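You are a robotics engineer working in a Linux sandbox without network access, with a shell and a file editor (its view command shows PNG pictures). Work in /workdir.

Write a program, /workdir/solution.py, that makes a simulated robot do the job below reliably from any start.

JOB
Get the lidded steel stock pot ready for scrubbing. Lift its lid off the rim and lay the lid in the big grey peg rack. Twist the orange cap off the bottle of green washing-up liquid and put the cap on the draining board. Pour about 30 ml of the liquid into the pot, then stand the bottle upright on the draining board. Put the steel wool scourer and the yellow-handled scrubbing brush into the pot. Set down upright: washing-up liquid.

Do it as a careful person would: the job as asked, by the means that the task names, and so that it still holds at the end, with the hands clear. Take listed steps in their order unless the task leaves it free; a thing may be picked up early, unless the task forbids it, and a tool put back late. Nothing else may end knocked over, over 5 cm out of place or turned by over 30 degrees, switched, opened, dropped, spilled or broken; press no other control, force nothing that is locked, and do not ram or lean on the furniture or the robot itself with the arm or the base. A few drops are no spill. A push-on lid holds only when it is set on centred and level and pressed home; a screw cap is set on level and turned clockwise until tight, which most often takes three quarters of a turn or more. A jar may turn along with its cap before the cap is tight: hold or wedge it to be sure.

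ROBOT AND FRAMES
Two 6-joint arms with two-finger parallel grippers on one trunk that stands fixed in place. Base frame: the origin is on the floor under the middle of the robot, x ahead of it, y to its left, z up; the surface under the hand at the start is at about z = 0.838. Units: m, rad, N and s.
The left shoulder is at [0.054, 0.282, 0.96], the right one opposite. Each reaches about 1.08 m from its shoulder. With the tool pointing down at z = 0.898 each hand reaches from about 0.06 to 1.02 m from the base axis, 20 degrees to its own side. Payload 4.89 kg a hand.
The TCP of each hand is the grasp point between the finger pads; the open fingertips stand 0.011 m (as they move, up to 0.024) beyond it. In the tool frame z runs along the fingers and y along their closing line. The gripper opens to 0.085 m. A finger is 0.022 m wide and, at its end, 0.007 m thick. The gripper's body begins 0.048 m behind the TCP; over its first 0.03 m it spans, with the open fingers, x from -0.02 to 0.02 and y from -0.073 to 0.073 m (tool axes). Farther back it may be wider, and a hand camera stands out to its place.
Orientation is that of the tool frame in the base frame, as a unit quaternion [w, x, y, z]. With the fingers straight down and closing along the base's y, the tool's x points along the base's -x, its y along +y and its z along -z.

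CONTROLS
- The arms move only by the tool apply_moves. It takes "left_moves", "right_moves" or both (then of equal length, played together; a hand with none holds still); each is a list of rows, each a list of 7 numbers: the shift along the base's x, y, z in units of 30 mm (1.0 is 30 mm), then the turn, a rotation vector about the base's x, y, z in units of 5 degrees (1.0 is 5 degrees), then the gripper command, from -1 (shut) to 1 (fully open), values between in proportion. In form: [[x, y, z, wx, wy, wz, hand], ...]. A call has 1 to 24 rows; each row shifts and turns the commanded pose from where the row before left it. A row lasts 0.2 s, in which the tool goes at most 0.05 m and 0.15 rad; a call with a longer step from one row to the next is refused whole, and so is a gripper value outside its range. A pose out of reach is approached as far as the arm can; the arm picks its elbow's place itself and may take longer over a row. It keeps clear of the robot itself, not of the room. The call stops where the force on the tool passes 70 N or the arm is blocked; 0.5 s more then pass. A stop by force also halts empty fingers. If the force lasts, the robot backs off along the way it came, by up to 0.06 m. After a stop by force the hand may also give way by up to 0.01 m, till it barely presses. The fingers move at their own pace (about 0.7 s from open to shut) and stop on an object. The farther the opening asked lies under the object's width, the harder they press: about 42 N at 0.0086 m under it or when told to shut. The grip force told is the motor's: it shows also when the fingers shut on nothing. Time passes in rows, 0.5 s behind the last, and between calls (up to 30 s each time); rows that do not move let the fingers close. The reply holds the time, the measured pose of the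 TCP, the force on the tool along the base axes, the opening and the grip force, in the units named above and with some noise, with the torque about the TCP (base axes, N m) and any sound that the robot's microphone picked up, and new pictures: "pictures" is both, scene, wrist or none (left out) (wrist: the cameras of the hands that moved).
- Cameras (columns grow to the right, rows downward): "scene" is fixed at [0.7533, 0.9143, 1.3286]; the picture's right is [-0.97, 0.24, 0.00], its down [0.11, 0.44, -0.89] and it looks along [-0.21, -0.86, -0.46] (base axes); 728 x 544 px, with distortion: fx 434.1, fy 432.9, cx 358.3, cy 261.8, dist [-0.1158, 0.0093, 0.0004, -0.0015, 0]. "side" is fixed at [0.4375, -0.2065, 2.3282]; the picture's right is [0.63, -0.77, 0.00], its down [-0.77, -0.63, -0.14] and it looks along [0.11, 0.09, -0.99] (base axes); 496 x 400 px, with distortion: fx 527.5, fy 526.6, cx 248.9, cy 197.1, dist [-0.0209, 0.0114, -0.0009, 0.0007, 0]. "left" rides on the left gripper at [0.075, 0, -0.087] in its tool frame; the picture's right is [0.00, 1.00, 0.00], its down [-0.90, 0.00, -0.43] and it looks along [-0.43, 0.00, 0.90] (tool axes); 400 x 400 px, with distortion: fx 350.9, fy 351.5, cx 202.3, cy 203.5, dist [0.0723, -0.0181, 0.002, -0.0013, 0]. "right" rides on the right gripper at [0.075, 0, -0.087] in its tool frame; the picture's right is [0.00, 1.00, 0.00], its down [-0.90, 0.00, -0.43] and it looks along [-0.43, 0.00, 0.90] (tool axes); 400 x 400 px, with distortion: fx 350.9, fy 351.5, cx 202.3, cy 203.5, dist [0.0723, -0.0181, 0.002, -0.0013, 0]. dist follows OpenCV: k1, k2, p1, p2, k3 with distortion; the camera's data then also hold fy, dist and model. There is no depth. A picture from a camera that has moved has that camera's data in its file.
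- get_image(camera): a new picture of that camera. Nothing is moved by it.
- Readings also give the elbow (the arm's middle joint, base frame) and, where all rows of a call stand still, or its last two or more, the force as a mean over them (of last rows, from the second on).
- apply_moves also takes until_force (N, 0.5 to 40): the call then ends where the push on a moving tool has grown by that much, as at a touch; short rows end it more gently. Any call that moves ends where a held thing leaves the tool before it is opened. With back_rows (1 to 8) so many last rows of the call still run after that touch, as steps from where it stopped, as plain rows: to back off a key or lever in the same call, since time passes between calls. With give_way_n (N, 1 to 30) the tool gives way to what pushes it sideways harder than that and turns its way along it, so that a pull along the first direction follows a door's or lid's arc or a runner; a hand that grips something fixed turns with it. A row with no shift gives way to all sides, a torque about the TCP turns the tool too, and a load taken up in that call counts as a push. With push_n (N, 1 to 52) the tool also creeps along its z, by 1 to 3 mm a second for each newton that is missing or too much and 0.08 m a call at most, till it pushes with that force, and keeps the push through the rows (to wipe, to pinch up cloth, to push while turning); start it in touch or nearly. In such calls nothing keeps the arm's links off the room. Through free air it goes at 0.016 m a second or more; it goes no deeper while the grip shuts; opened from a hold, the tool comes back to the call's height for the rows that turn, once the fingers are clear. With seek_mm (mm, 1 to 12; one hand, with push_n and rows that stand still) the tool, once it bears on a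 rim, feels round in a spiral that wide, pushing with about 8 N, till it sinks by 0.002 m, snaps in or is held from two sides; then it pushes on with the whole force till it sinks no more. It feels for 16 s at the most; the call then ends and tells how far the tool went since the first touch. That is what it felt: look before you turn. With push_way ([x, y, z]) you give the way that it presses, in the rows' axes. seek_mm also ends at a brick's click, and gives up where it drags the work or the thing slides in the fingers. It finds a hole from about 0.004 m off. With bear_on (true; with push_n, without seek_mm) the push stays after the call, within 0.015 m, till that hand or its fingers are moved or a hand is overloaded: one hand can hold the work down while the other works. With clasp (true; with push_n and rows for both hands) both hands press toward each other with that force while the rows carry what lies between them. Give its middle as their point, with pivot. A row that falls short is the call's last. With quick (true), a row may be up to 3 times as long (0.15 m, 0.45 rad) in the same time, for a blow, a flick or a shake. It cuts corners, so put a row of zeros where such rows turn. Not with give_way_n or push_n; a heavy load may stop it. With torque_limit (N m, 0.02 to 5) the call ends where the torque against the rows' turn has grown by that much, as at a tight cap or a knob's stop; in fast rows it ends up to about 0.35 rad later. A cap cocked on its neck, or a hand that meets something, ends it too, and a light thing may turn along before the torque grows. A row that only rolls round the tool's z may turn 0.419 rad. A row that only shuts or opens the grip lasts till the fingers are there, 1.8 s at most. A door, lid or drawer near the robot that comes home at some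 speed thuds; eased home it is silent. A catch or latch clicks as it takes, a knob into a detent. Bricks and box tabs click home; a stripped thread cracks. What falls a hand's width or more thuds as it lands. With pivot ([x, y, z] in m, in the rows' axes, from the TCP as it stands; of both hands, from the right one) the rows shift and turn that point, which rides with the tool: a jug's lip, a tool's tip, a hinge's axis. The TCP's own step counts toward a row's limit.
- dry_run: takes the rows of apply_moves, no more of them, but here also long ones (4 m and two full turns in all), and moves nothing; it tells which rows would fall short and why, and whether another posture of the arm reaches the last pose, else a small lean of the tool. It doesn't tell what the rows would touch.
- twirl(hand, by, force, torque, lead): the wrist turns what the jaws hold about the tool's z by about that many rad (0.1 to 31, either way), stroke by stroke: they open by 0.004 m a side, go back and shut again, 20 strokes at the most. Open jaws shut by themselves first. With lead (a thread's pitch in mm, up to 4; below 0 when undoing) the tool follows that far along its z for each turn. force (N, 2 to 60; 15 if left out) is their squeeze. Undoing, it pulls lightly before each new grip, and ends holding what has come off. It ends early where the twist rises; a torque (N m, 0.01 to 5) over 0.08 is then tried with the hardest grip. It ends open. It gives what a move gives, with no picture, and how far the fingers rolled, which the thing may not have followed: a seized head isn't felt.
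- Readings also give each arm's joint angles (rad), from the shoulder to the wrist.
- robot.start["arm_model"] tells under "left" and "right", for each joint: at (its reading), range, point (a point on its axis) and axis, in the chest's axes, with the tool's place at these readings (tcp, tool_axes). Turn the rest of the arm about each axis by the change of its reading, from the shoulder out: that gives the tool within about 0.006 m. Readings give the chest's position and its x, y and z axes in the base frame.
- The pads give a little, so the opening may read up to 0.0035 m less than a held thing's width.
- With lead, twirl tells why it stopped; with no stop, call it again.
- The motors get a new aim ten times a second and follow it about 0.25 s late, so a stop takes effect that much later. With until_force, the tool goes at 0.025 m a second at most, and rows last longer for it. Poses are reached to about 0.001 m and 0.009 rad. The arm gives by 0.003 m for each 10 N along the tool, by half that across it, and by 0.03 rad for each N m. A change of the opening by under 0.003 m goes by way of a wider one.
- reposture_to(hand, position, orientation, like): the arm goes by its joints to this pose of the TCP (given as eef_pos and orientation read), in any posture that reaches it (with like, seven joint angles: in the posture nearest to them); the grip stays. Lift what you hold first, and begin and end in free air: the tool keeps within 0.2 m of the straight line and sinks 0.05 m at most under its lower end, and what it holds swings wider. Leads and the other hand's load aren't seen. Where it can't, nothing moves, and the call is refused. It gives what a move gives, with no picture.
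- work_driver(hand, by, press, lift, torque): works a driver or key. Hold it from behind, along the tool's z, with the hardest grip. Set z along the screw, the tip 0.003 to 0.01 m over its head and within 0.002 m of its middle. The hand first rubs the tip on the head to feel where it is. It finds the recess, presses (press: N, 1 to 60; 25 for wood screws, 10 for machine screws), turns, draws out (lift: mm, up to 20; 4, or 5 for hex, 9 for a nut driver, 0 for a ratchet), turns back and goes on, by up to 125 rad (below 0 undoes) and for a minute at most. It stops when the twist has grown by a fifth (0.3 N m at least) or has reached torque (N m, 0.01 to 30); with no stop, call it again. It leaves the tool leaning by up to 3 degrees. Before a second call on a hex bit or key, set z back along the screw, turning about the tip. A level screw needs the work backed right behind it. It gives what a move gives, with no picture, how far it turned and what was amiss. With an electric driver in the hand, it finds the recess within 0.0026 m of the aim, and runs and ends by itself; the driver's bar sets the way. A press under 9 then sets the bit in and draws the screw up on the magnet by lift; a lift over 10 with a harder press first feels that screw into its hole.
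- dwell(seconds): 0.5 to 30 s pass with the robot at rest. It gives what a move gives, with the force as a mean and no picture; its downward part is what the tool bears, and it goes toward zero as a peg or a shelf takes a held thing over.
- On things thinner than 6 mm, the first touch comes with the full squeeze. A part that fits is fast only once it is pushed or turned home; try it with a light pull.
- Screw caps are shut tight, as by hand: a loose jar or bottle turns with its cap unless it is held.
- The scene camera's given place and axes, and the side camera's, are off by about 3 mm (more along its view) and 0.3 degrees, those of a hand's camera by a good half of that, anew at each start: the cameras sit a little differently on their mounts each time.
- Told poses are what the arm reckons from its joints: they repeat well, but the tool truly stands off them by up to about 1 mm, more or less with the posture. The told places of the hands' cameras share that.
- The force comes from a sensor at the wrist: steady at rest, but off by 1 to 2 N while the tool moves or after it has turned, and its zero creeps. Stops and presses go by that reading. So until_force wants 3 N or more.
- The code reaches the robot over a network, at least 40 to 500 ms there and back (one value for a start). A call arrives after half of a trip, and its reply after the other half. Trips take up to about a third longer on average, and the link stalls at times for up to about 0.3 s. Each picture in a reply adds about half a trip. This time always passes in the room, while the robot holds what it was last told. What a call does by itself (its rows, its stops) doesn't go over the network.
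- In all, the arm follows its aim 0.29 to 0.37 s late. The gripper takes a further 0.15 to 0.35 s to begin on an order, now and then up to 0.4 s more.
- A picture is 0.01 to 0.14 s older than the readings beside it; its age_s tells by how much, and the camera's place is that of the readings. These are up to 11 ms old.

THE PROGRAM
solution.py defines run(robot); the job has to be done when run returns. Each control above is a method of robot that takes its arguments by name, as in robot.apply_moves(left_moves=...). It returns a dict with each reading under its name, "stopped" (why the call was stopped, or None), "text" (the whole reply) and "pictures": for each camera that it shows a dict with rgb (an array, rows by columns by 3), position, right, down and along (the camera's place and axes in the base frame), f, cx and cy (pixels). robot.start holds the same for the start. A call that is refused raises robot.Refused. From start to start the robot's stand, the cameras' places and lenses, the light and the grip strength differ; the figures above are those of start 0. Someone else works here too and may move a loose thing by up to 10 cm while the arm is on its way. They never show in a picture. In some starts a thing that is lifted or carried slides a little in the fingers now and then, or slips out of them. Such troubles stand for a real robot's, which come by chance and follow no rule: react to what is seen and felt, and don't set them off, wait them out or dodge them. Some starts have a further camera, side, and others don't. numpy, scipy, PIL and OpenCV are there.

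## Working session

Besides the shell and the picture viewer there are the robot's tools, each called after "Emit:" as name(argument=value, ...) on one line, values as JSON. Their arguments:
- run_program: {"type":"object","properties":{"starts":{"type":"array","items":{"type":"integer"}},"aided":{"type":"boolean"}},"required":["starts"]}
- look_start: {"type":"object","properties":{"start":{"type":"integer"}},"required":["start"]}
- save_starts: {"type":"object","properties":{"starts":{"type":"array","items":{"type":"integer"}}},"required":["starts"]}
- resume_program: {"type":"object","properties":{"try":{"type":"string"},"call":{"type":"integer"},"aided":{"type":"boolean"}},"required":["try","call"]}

Start 0 reads:
clock: 0.0
left_eef_pos: [0.4939, 0.2653, 1.2234]
left_orientation: [0.001, 0.0, 1.0, 0.0]
left_wrist_force: [0.0, 0.0, 0.0]
left_moment: [0.0, 0.0, 0.0]
left_finger_gap: 0.0853
left_gripper_force: 0.1
left_joint angles: [0.047, -0.101, 0.0, 1.461, 1.36, 1.571, 0.047]
left_elbow: [0.0171, 0.4151, 1.383]
right_eef_pos: [0.3664, -0.1277, 1.3004]
right_orientation: [0.0, 0.0, 1.0, 0.0]
right_wrist_force: [0.0, 0.0, 0.0]
right_moment: [0.0, 0.0, 0.0]
right_finger_gap: 0.0853
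right_gripper_force: 0.1
right_joint angles: [0.44, -0.131, 0.0, 1.279, 1.147, 1.571, 0.44]
right_elbow: [0.007, -0.437, 1.3811]
chest position: [-0.0001, 0.0, 0.9599]
chest axes: [[1.0, -0.0002, 0.0], [0.0002, 1.0, 0.0], [0.0, 0.0, 1.0]]
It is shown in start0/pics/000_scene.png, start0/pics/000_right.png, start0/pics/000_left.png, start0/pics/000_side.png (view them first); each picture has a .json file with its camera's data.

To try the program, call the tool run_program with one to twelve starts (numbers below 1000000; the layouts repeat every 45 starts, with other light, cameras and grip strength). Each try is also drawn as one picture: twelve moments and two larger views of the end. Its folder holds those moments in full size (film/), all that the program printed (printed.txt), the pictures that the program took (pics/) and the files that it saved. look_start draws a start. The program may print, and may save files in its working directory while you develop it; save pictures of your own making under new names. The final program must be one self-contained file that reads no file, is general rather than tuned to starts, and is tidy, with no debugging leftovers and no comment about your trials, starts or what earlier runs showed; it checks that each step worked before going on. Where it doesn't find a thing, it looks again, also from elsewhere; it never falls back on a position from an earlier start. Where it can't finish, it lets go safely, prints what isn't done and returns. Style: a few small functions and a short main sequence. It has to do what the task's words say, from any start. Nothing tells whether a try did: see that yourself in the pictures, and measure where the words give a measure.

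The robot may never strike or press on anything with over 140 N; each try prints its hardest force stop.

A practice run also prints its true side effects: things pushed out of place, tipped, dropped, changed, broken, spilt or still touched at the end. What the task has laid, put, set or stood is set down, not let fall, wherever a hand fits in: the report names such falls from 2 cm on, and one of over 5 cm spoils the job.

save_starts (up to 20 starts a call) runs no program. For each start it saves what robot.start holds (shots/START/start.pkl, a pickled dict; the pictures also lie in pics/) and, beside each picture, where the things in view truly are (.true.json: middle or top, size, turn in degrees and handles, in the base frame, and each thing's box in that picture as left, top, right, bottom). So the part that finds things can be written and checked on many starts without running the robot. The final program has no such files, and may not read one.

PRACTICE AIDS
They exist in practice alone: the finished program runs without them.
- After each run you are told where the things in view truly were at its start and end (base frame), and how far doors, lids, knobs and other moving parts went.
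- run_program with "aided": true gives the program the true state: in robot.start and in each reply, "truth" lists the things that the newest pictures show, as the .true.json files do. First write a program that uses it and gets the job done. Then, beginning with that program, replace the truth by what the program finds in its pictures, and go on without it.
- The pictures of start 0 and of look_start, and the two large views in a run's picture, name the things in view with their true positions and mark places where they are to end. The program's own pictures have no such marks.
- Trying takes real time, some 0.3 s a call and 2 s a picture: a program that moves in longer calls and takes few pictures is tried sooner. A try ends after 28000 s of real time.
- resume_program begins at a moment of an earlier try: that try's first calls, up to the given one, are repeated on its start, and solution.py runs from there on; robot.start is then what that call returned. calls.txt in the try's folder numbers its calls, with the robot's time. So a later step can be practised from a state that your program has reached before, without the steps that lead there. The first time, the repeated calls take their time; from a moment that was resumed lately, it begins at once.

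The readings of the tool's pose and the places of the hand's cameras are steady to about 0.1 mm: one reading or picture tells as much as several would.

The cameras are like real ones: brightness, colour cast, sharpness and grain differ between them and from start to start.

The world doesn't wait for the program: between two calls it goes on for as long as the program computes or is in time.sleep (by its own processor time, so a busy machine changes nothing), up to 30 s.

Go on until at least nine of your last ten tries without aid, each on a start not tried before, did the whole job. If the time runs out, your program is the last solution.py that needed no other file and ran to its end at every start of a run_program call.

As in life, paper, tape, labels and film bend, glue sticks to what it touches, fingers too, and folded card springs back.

```bash
cd /workdir; ls -laR . | head -50; for f in start0/pics/*.json; do echo $f; cat $f; echo; done; nproc; free -g; python3 -V; pip list 2>/dev/null
```

```text
.:
total 16
drwxr-xr-x  4 agent agent 4096 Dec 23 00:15 .
drwxr-xr-x 22 root  root  4096 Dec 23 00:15 ..
drwxr-xr-x  2 agent agent 4096 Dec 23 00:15 pics
drwxr-xr-x  3 agent agent 4096 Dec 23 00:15 start0

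./pics:
total 8
drwxr-xr-x 2 agent agent 4096 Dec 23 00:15 .
drwxr-xr-x 4 agent agent 4096 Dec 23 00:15 ..

./start0:
total 12
drwxr-xr-x 3 agent agent 4096 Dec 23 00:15 .
drwxr-xr-x 4 agent agent 4096 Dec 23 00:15 ..
drwxr-xr-x 2 agent agent 4096 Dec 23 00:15 pics

./start0/pics:
total 1400
drwxr-xr-x 2 agent agent   4096 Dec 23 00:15 .
drwxr-xr-x 3 agent agent   4096 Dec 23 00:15 ..
-rw-r--r-- 1 agent agent    273 Jan  1  1970 000_left.json
-rw-r--r-- 1 agent agent 193128 Jan  1  1970 000_left.png
-rw-r--r-- 1 agent agent    275 Jan  1  1970 000_right.json
-rw-r--r-- 1 agent agent 280858 Jan  1  1970 000_right.png
-rw-r--r-- 1 agent agent    276 Jan  1  1970 000_scene.json
-rw-r--r-- 1 agent agent 567552 Jan  1  1970 000_scene.png
-rw-r--r-- 1 agent agent    278 Jan  1  1970 000_side.json
-rw-r--r-- 1 agent agent 359792 Jan  1  1970 000_side.png
start0/pics/000_left.json
{"position": [0.4186, 0.2653, 1.3107], "right": [0.0001, 1.0, -0.0009], "down": [0.9025, 0.0003, 0.4307], "along": [0.4307, -0.0009, -0.9025], "f": 350.9, "cx": 202.3, "cy": 203.5, "fy": 351.5, "dist": [0.0723, -0.0181, 0.002, -0.0013, 0], "model": "radial", "age_s": 0.05}
start0/pics/000_right.json
{"position": [0.2911, -0.1289, 1.3881], "right": [0.0002, 1.0, -0.0008], "down": [0.9027, 0.0002, 0.4304], "along": [0.4304, -0.0007, -0.9027], "f": 350.9, "cx": 202.3, "cy": 203.5, "fy": 351.5, "dist": [0.0723, -0.0181, 0.002, -0.0013, 0], "model": "radial", "age_s": 0.031}
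start0/pics/000_scene.json
{"position": [0.7533, 0.9143, 1.3286], "right": [-0.9719, 0.2352, 0.0], "down": [0.1073, 0.4434, -0.8899], "along": [-0.2093, -0.8649, -0.4562], "f": 434.1, "cx": 358.3, "cy": 261.8, "fy": 432.9, "dist": [-0.1158, 0.0093, 0.0004, -0.0015, 0], "model": "radial", "age_s": 0.07}
start0/pics/000_side.json
{"position": [0.4375, -0.2065, 2.3282], "right": [0.6347, -0.7728, 0.0], "down": [-0.7652, -0.6285, -0.1394], "along": [0.1078, 0.0885, -0.9902], "f": 527.5, "cx": 248.9, "cy": 197.1, "fy": 526.6, "dist": [-0.0209, 0.0114, -0.0009, 0.0007, 0], "model": "radial", "age_s": 0.056}
2
               total        used        free      shared  buff/cache   available
Mem:               3           0           3           0           0           3
Swap:              0           0           0
Python 3.13.15
```

View /workdir/start0/pics/000_scene.png

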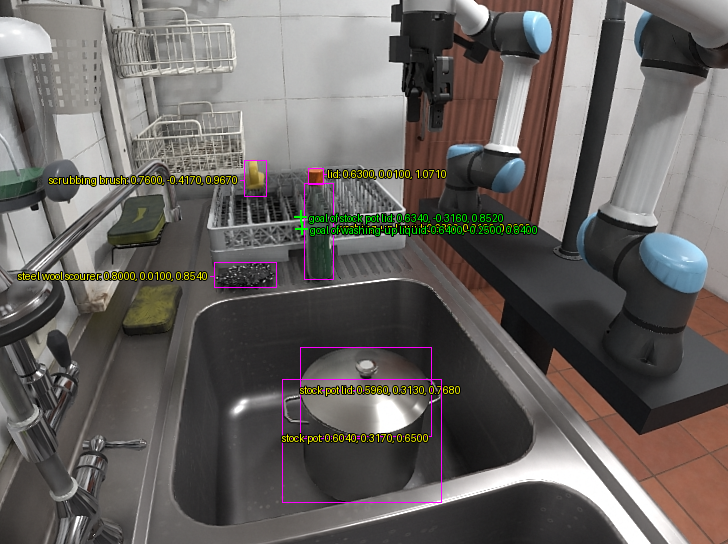

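View /workdir/start0/pics/000_right.png

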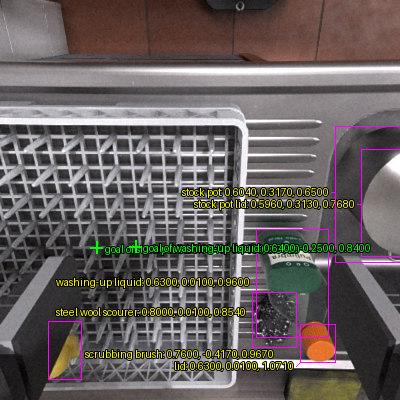

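View /workdir/start0/pics/000_left.png

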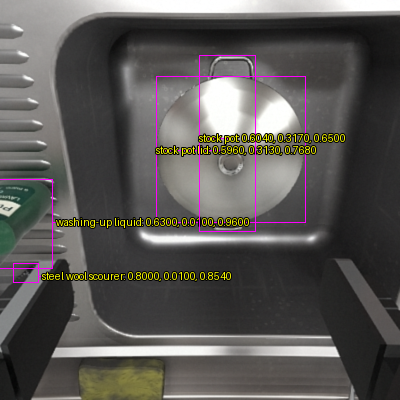

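View /workdir/start0/pics/000_side.png

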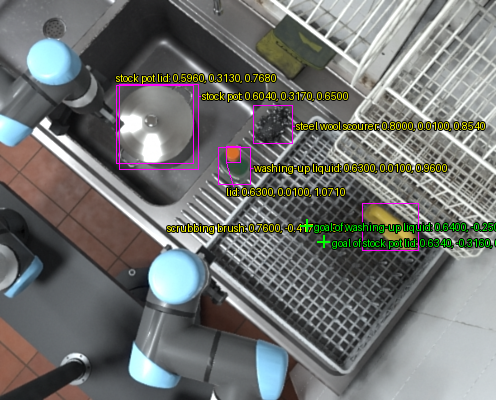

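Emit:
save_starts(starts=[0,1,2,3,4,5,6,7,8,9,10,11,12,13,14,15,16,17,18,19])

```text
shots/0: start.pkl, pics/000_scene.true.json, pics/000_right.true.json, pics/000_left.true.json, pics/000_side.true.json
shots/1: start.pkl, pics/000_scene.true.json, pics/000_right.true.json, pics/000_left.true.json, pics/000_side.true.json
shots/2: start.pkl, pics/000_scene.true.json, pics/000_right.true.json, pics/000_left.true.json, pics/000_side.true.json
shots/3: start.pkl, pics/000_scene.true.json, pics/000_right.true.json, pics/000_left.true.json, pics/000_side.true.json
shots/4: start.pkl, pics/000_scene.true.json, pics/000_right.true.json, pics/000_left.true.json, pics/000_side.true.json
shots/5: start.pkl, pics/000_scene.true.json, pics/000_right.true.json, pics/000_left.true.json, pics/000_side.true.json
shots/6: start.pkl, pics/000_scene.true.json, pics/000_right.true.json, pics/000_left.true.json, pics/000_side.true.json
shots/7: start.pkl, pics/000_scene.true.json, pics/000_right.true.json, pics/000_left.true.json, pics/000_side.true.json
shots/8: start.pkl, pics/000_scene.true.json, pics/000_right.true.json, pics/000_left.true.json, pics/000_side.true.json
shots/9: start.pkl, pics/000_scene.true.json, pics/000_right.true.json, pics/000_left.true.json, pics/000_side.true.json
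shots/10: start.pkl, pics/000_scene.true.json, pics/000_right.true.json, pics/000_left.true.json, pics/000_side.true.json
shots/11: start.pkl, pics/000_scene.true.json, pics/000_right.true.json, pics/000_left.true.json, pics/000_side.true.json
shots/12: start.pkl, pics/000_scene.true.json, pics/000_right.true.json, pics/000_left.true.json, pics/000_side.true.json
shots/13: start.pkl, pics/000_scene.true.json, pics/000_right.true.json, pics/000_left.true.json, pics/000_side.true.json
shots/14: start.pkl, pics/000_scene.true.json, pics/000_right.true.json, pics/000_left.true.json, pics/000_side.true.json
shots/15: start.pkl, pics/000_scene.true.json, pics/000_right.true.json, pics/000_left.true.json, pics/000_side.true.json
shots/16: start.pkl, pics/000_scene.true.json, pics/000_right.true.json, pics/000_left.true.json, pics/000_side.true.json
shots/17: start.pkl, pics/000_scene.true.json, pics/000_right.true.json, pics/000_left.true.json, pics/000_side.true.json
shots/18: start.pkl, pics/000_scene.true.json, pics/000_right.true.json, pics/000_left.true.json, pics/000_side.true.json
shots/19: start.pkl, pics/000_scene.true.json, pics/000_right.true.json, pics/000_left.true.json, pics/000_side.true.json
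```

```bash
cd /workdir; ls -R shots | head -40; ls pics | head; python3 -c "import numpy, scipy, cv2, PIL; print(numpy.__version__, scipy.__version__, cv2.__version__, PIL.__version__)"; python3 -c "import matplotlib" ; python3 -c "import sklearn"; python3 -c "import torch"
```

```text
shots:
0
1
10
11
12
13
14
15
16
17
18
19
2
3
4
5
6
7
8
9

shots/0:
pics
start.pkl

shots/0/pics:
000_left.json
000_left.png
000_left.true.json
000_right.json
000_right.png
000_right.true.json
000_scene.json
000_scene.png
000_scene.true.json
000_side.json
000_side.png
000_side.true.json

2.3.5 1.16.1 4.12.0 12.3.0Traceback (most recent call last):
  File "<string>", line 1, in <module>
    import matplotlib
ModuleNotFoundError: No module named 'matplotlib'
Traceback (most recent call last):
  File "<string>", line 1, in <module>
    import sklearn
ModuleNotFoundError: No module named 'sklearn'
Traceback (most recent call last):
  File "<string>", line 1, in <module>
    import torch
ModuleNotFoundError: No module named 'torch'
```

```bash
cd /workdir; cat shots/0/pics/000_scene.true.json; echo; cat shots/0/pics/000_right.true.json; echo; python3 -c "
import pickle, pprint
s=pickle.load(open('shots/0/start.pkl','rb'))
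for k,v in s.items():
    if k=='pictures':
        for c,p in v.items():
            print(c,{a:(b.shape if a=='rgb' else b) for a,b in p.items()})
    else: print(k, v)
"
```

```text
{"time_s": 0.0, "things": [{"name": "stock pot lid", "centre": [0.596, 0.313, 0.768], "size": [0.245, 0.245, 0.06], "yaw": -90.0, "tilt": 3, "foot_top_z": [0.728, 0.808], "handles": [[0.594, 0.312, 0.792]], "box": [300, 347, 431, 436]}, {"name": "grey peg rack", "top": [0.634, -0.316, 0.852], "size": [0.45, 0.45], "yaw": -90.0}, {"name": "washing-up liquid", "centre": [0.63, 0.01, 0.96], "size": [0.086, 0.057, 0.241], "yaw": -90.0, "tilt": 0, "foot_top_z": [0.84, 1.081], "box": [304, 183, 333, 279]}, {"name": "stock pot", "centre": [0.604, 0.317, 0.65], "size": [0.308, 0.243, 0.191], "yaw": 0.0, "tilt": 3, "foot_top_z": [0.543, 0.757], "handles": [[0.751, 0.315, 0.723], [0.451, 0.315, 0.707]], "box": [282, 379, 441, 502]}, {"name": "draining board", "top": [0.64, -0.25, 0.84], "size": [0.6, 0.44], "yaw": -90.0}, {"name": "steel wool scourer", "centre": [0.8, 0.01, 0.854], "size": [0.112, 0.066, 0.029], "yaw": 0.0, "tilt": 0, "foot_top_z": [0.84, 0.869], "box": [214, 262, 276, 287]}, {"name": "scrubbing brush", "centre": [0.76, -0.417, 0.967], "size": [0.163, 0.063, 0.084], "yaw": -90.0, "tilt": 0, "foot_top_z": [0.925, 1.009], "handles": [[0.76, -0.407, 1.0]], "box": [244, 160, 266, 196]}, {"name": "lid", "centre": [0.63, 0.01, 1.071], "size": [0.033, 0.033, 0.026], "yaw": -90.0, "tilt": 0, "foot_top_z": [1.058, 1.084], "box": [308, 168, 323, 184]}]}
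{"time_s": 0.0, "things": [{"name": "stock pot lid", "centre": [0.596, 0.313, 0.768], "size": [0.245, 0.245, 0.06], "yaw": -90.0, "tilt": 3, "foot_top_z": [0.728, 0.808], "handles": [[0.594, 0.312, 0.792]], "box": [361, 149, 407, 256]}, {"name": "grey peg rack", "top": [0.634, -0.316, 0.852], "size": [0.45, 0.45], "yaw": -90.0}, {"name": "washing-up liquid", "centre": [0.63, 0.01, 0.96], "size": [0.086, 0.057, 0.241], "yaw": -90.0, "tilt": 0, "foot_top_z": [0.84, 1.081], "box": [256, 229, 328, 337]}, {"name": "stock pot", "centre": [0.604, 0.317, 0.65], "size": [0.308, 0.243, 0.191], "yaw": 0.0, "tilt": 3, "foot_top_z": [0.543, 0.757], "handles": [[0.751, 0.315, 0.723], [0.451, 0.315, 0.707]], "box": [335, 126, 407, 262]}, {"name": "draining board", "top": [0.64, -0.25, 0.84], "size": [0.6, 0.44], "yaw": -90.0}, {"name": "steel wool scourer", "centre": [0.8, 0.01, 0.854], "size": [0.112, 0.066, 0.029], "yaw": 0.0, "tilt": 0, "foot_top_z": [0.84, 0.869], "box": [252, 292, 296, 347]}, {"name": "scrubbing brush", "centre": [0.76, -0.417, 0.967], "size": [0.163, 0.063, 0.084], "yaw": -90.0, "tilt": 0, "foot_top_z": [0.925, 1.009], "handles": [[0.76, -0.407, 1.0]], "box": [48, 321, 81, 379]}, {"name": "lid", "centre": [0.63, 0.01, 1.071], "size": [0.033, 0.033, 0.026], "yaw": -90.0, "tilt": 0, "foot_top_z": [1.058, 1.084], "box": [300, 324, 335, 362]}]}
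stopped None
text clock: 0.0
left_eef_pos: [0.4939, 0.2653, 1.2234]
left_orientation: [0.001, 0.0, 1.0, 0.0]
left_wrist_force: [0.0, 0.0, 0.0]
left_moment: [0.0, 0.0, 0.0]
left_finger_gap: 0.0853
left_gripper_force: 0.1
left_joint angles: [0.047, -0.101, 0.0, 1.461, 1.36, 1.571, 0.047]
left_elbow: [0.0171, 0.4151, 1.383]
right_eef_pos: [0.3664, -0.1277, 1.3004]
right_orientation: [0.0, 0.0, 1.0, 0.0]
right_wrist_force: [0.0, 0.0, 0.0]
right_moment: [0.0, 0.0, 0.0]
right_finger_gap: 0.0853
right_gripper_force: 0.1
right_joint angles: [0.44, -0.131, 0.0, 1.279, 1.147, 1.571, 0.44]
right_elbow: [0.007, -0.437, 1.3811]
chest position: [-0.0001, 0.0, 0.9599]
chest axes: [[1.0, -0.0002, 0.0], [0.0002, 1.0, 0.0], [0.0, 0.0, 1.0]]
clock 0.0
left_eef_pos [0.4939, 0.2653, 1.2234]
left_orientation [0.001, 0.0, 1.0, 0.0]
left_wrist_force [0.0, 0.0, 0.0]
left_moment [0.0, 0.0, 0.0]
left_finger_gap 0.0853
left_gripper_force 0.1
left_joint angles [0.047, -0.101, 0.0, 1.461, 1.36, 1.571, 0.047]
left_elbow [0.0171, 0.4151, 1.383]
right_eef_pos [0.3664, -0.1277, 1.3004]
right_orientation [0.0, 0.0, 1.0, 0.0]
right_wrist_force [0.0, 0.0, 0.0]
right_moment [0.0, 0.0, 0.0]
right_finger_gap 0.0853
right_gripper_force 0.1
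right_joint angles [0.44, -0.131, 0.0, 1.279, 1.147, 1.571, 0.44]
right_elbow [0.007, -0.437, 1.3811]
chest position [-0.0001, 0.0, 0.9599]
chest axes [[1.0, -0.0002, 0.0], [0.0002, 1.0, 0.0], [0.0, 0.0, 1.0]]
scene {'position': array([0.7533, 0.9143, 1.3286]), 'right': array([-0.9719,  0.2352,  0.    ]), 'down': array([ 0.1073,  0.4434, -0.8899]), 'along': array([-0.2093, -0.8649, -0.4562]), 'f': 434.1, 'cx': 358.3, 'cy': 261.8, 'fy': 432.9, 'dist': array([-0.1158,  0.0093,  0.0004, -0.0015,  0.    ]), 'model': 'radial', 'age_s': 0.07, 'rgb': (544, 728, 3)}
right {'position': array([ 0.2911, -0.1289,  1.3881]), 'right': array([ 2.e-04,  1.e+00, -8.e-04]), 'down': array([9.027e-01, 2.000e-04, 4.304e-01]), 'along': array([ 4.304e-01, -7.000e-04, -9.027e-01]), 'f': 350.9, 'cx': 202.3, 'cy': 203.5, 'fy': 351.5, 'dist': array([ 0.0723, -0.0181,  0.002 , -0.0013,  0.    ]), 'model': 'radial', 'age_s': 0.031, 'rgb': (400, 400, 3)}
left {'position': array([0.4186, 0.2653, 1.3107]), 'right': array([ 1.e-04,  1.e+00, -9.e-04]), 'down': array([9.025e-01, 3.000e-04, 4.307e-01]), 'along': array([ 4.307e-01, -9.000e-04, -9.025e-01]), 'f': 350.9, 'cx': 202.3, 'cy': 203.5, 'fy': 351.5, 'dist': array([ 0.0723, -0.0181,  0.002 , -0.0013,  0.    ]), 'model': 'radial', 'age_s': 0.05, 'rgb': (400, 400, 3)}
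side {'position': array([ 0.4375, -0.2065,  2.3282]), 'right': array([ 0.6347, -0.7728,  0.    ]), 'down': array([-0.7652, -0.6285, -0.1394]), 'along': array([ 0.1078,  0.0885, -0.9902]), 'f': 527.5, 'cx': 248.9, 'cy': 197.1, 'fy': 526.6, 'dist': array([-0.0209,  0.0114, -0.0009,  0.0007,  0.    ]), 'model': 'radial', 'age_s': 0.056, 'rgb': (400, 496, 3)}
arm_model {'left': {'at': [0.04695, -0.10123, 0.0, 1.45997, 1.35961, 1.5708, 0.04677], 'range': [[-2.96706, 2.96706], [-1.65806, 1.95477], [0.0, 0.0], [0.03491, 2.86234], [-1.15192, 4.76475], [-2.96706, 2.96706], [-3.05433, 3.05433]], 'point': [[0.06, 0.42, 0.0], [0.0535, 0.2822, 0.0], [0.0535, 0.2822, 0.0], [0.0168, 0.415, 0.4228], [0.3996, 0.397, 0.5053], [0.3936, 0.2702, 0.5053], [0.4936, 0.2655, 0.4054]], 'axis': [[0.0, 0.0, -1.0], [0.047, 0.9989, 0.0], [0.0, 0.0, 0.0], [0.047, 0.9989, 0.0], [-0.047, -0.9989, 0.0], [0.9989, -0.047, 0.0009], [-0.0009, 0.0, 1.0]], 'slides': [False, False, False, False, False, False, False], 'tcp': [0.4937, 0.2655, 0.2634], 'tool_axes': [[-1.0, 0.0002, -0.0009], [0.0002, 1.0, 0.0], [0.0009, 0.0, -1.0]]}, 'right': {'at': [0.44017, -0.13142, 0.0, 1.27845, 1.14738, 1.5708, 0.44017], 'range': [[-2.96706, 2.96706], [-1.65806, 1.95477], [0.0, 0.0], [0.03491, 2.86234], [-1.15192, 4.76475], [-2.96706, 2.96706], [-3.05433, 3.05433]], 'point': [[0.06, -0.42, 0.0], [0.0012, -0.2952, 0.0], [0.0012, -0.2952, 0.0], [0.0066, -0.4374, 0.4213], [0.3299, -0.2852, 0.5825], [0.2758, -0.1703, 0.5825], [0.3663, -0.1276, 0.4825]], 'axis': [[0.0, 0.0, 1.0], [-0.426, 0.9047, 0.0], [0.0, 0.0, 0.0], [-0.426, 0.9047, 0.0], [0.426, -0.9047, 0.0], [-0.9047, -0.426, -0.0003], [0.0003, 0.0001, -1.0]], 'slides': [False, False, False, False, False, False, False], 'tcp': [0.3664, -0.1276, 0.3405], 'tool_axes': [[-1.0, 0.0002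, -0.0003], [0.0002, 1.0, 0.0001], [0.0003, 0.0001, -1.0]]}}
```

```bash
cd /workdir; python3 -c "
import pickle, json
for i in range(20):
    s=pickle.load(open(f'shots/{i}/start.pkl','rb'))
    print(i, s['left_eef_pos'], s['right_eef_pos'], s['chest position'], list(s['pictures']), s['pictures']['scene']['position'], s['pictures']['scene']['rgb'].shape, s['pictures']['left']['rgb'].shape, s['pictures']['left']['f'],s['pictures']['right']['f'])
    d={}
    for c in s['pictures']:
        t=json.load(open(f'shots/{i}/pics/000_{c}.true.json'))
        if i==0 and c=='scene': print(type(t))
"
```

```text
0 [0.4939, 0.2653, 1.2234] [0.3664, -0.1277, 1.3004] [-0.0001, 0.0, 0.9599] ['scene', 'right', 'left', 'side'] [0.7533 0.9143 1.3286] (544, 728, 3) (400, 400, 3) 350.9 350.9
<class 'dict'>
1 [0.4054, 0.2456, 1.2706] [0.4513, -0.1433, 1.242] [0.0001, -0.0002, 0.96] ['scene', 'right', 'left', 'side'] [0.469  1.0589 1.1884] (544, 728, 3) (400, 400, 3) 350.9 350.9
2 [0.3469, 0.1747, 1.2846] [0.3554, -0.1556, 1.3048] [-0.0002, -0.0, 0.96] ['scene', 'right', 'left', 'side'] [0.0742 0.8566 1.2332] (544, 728, 3) (400, 400, 3) 350.9 350.9
3 [0.4474, 0.1568, 1.2341] [0.3586, -0.148, 1.2927] [0.0001, 0.0001, 0.96] ['scene', 'right', 'left', 'side'] [-0.0879  0.6692  1.2552] (544, 728, 3) (400, 400, 3) 350.9 350.9
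4 [0.3929, 0.2659, 1.2777] [0.3763, -0.095, 1.2475] [0.0001, -0.0001, 0.9599] ['scene', 'right', 'left', 'side'] [0.2171 1.0008 1.1411] (544, 728, 3) (400, 400, 3) 350.9 350.9
5 [0.4721, 0.302, 1.2183] [0.3651, -0.1306, 1.2727] [0.0, -0.0002, 0.9601] ['scene', 'right', 'left', 'side'] [0.2851 0.9355 1.2869] (544, 728, 3) (400, 400, 3) 350.9 350.9
6 [0.4191, 0.2231, 1.2538] [0.364, -0.1333, 1.3104] [0.0002, 0.0002, 0.96] ['scene', 'right', 'left', 'side'] [0.8253 0.9306 1.2438] (544, 728, 3) (400, 400, 3) 350.9 350.9
7 [0.3827, 0.28, 1.3032] [0.378, -0.0863, 1.2751] [0.0, 0.0, 0.9598] ['scene', 'right', 'left', 'side'] [-0.2837  1.0531  1.3309] (544, 728, 3) (400, 400, 3) 350.9 350.9
8 [0.3477, 0.1728, 1.3003] [0.4426, -0.1707, 1.224] [-0.0001, 0.0001, 0.9599] ['scene', 'right', 'left', 'side'] [0.81   0.983  1.2393] (544, 728, 3) (400, 400, 3) 350.9 350.9
9 [0.4984, 0.2563, 1.2221] [0.3494, -0.1685, 1.3123] [0.0001, 0.0, 0.9601] ['scene', 'right', 'left', 'side'] [0.0092 1.1548 1.3271] (544, 728, 3) (400, 400, 3) 350.9 350.9
10 [0.447, 0.3381, 1.2731] [0.3695, -0.1176, 1.306] [-0.0001, -0.0001, 0.96] ['scene', 'right', 'left', 'side'] [0.4063 1.3664 1.3676] (544, 728, 3) (400, 400, 3) 350.9 350.9
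11 [0.3465, 0.1745, 1.3134] [0.4564, -0.128, 1.1919] [0.0001, 0.0, 0.9601] ['scene', 'right', 'left', 'side'] [0.2116 0.8946 1.3228] (544, 728, 3) (400, 400, 3) 350.9 350.9
12 [0.511, 0.2302, 1.2152] [0.3683, -0.1228, 1.2543] [0.0002, 0.0001, 0.9601] ['scene', 'right', 'left', 'side'] [0.0378 0.7848 1.2177] (544, 728, 3) (400, 400, 3) 350.9 350.9
13 [0.4715, 0.3034, 1.2129] [0.4578, -0.124, 1.2125] [-0.0001, 0.0, 0.9601] ['scene', 'right', 'left', 'side'] [-0.1461  0.7428  1.1604] (544, 728, 3) (400, 400, 3) 350.9 350.9
14 [0.4837, 0.2833, 1.2191] [0.3716, -0.1137, 1.2487] [0.0002, -0.0001, 0.9599] ['scene', 'right', 'left', 'side'] [-0.0653  0.7001  1.3368] (544, 728, 3) (400, 400, 3) 350.9 350.9
15 [0.354, 0.1596, 1.3214] [0.3502, -0.1666, 1.2855] [-0.0001, 0.0002, 0.9601] ['scene', 'right', 'left', 'side'] [0.5151 0.9178 1.3344] (544, 728, 3) (400, 400, 3) 350.9 350.9
16 [0.3812, 0.2817, 1.3038] [0.4575, -0.1255, 1.192] [-0.0, -0.0001, 0.96] ['scene', 'right', 'left', 'side'] [0.0406 0.8298 1.3521] (544, 728, 3) (400, 400, 3) 350.9 350.9
17 [0.3534, 0.16, 1.2899] [0.37, -0.1171, 1.3031] [-0.0001, -0.0001, 0.9601] ['scene', 'right', 'left', 'side'] [0.3174 0.9407 1.3029] (544, 728, 3) (400, 400, 3) 350.9 350.9
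18 [0.3667, 0.127, 1.2587] [0.3427, -0.1818, 1.3155] [0.0, 0.0001, 0.96] ['scene', 'right', 'left', 'side'] [0.2741 0.9224 1.1505] (544, 728, 3) (400, 400, 3) 350.9 350.9
19 [0.4068, 0.2442, 1.2809] [0.4523, -0.142, 1.1913] [0.0, 0.0001, 0.9599] ['scene', 'right', 'left', 'side'] [0.306  0.9664 1.3519] (544, 728, 3) (400, 400, 3) 350.9 350.9
```

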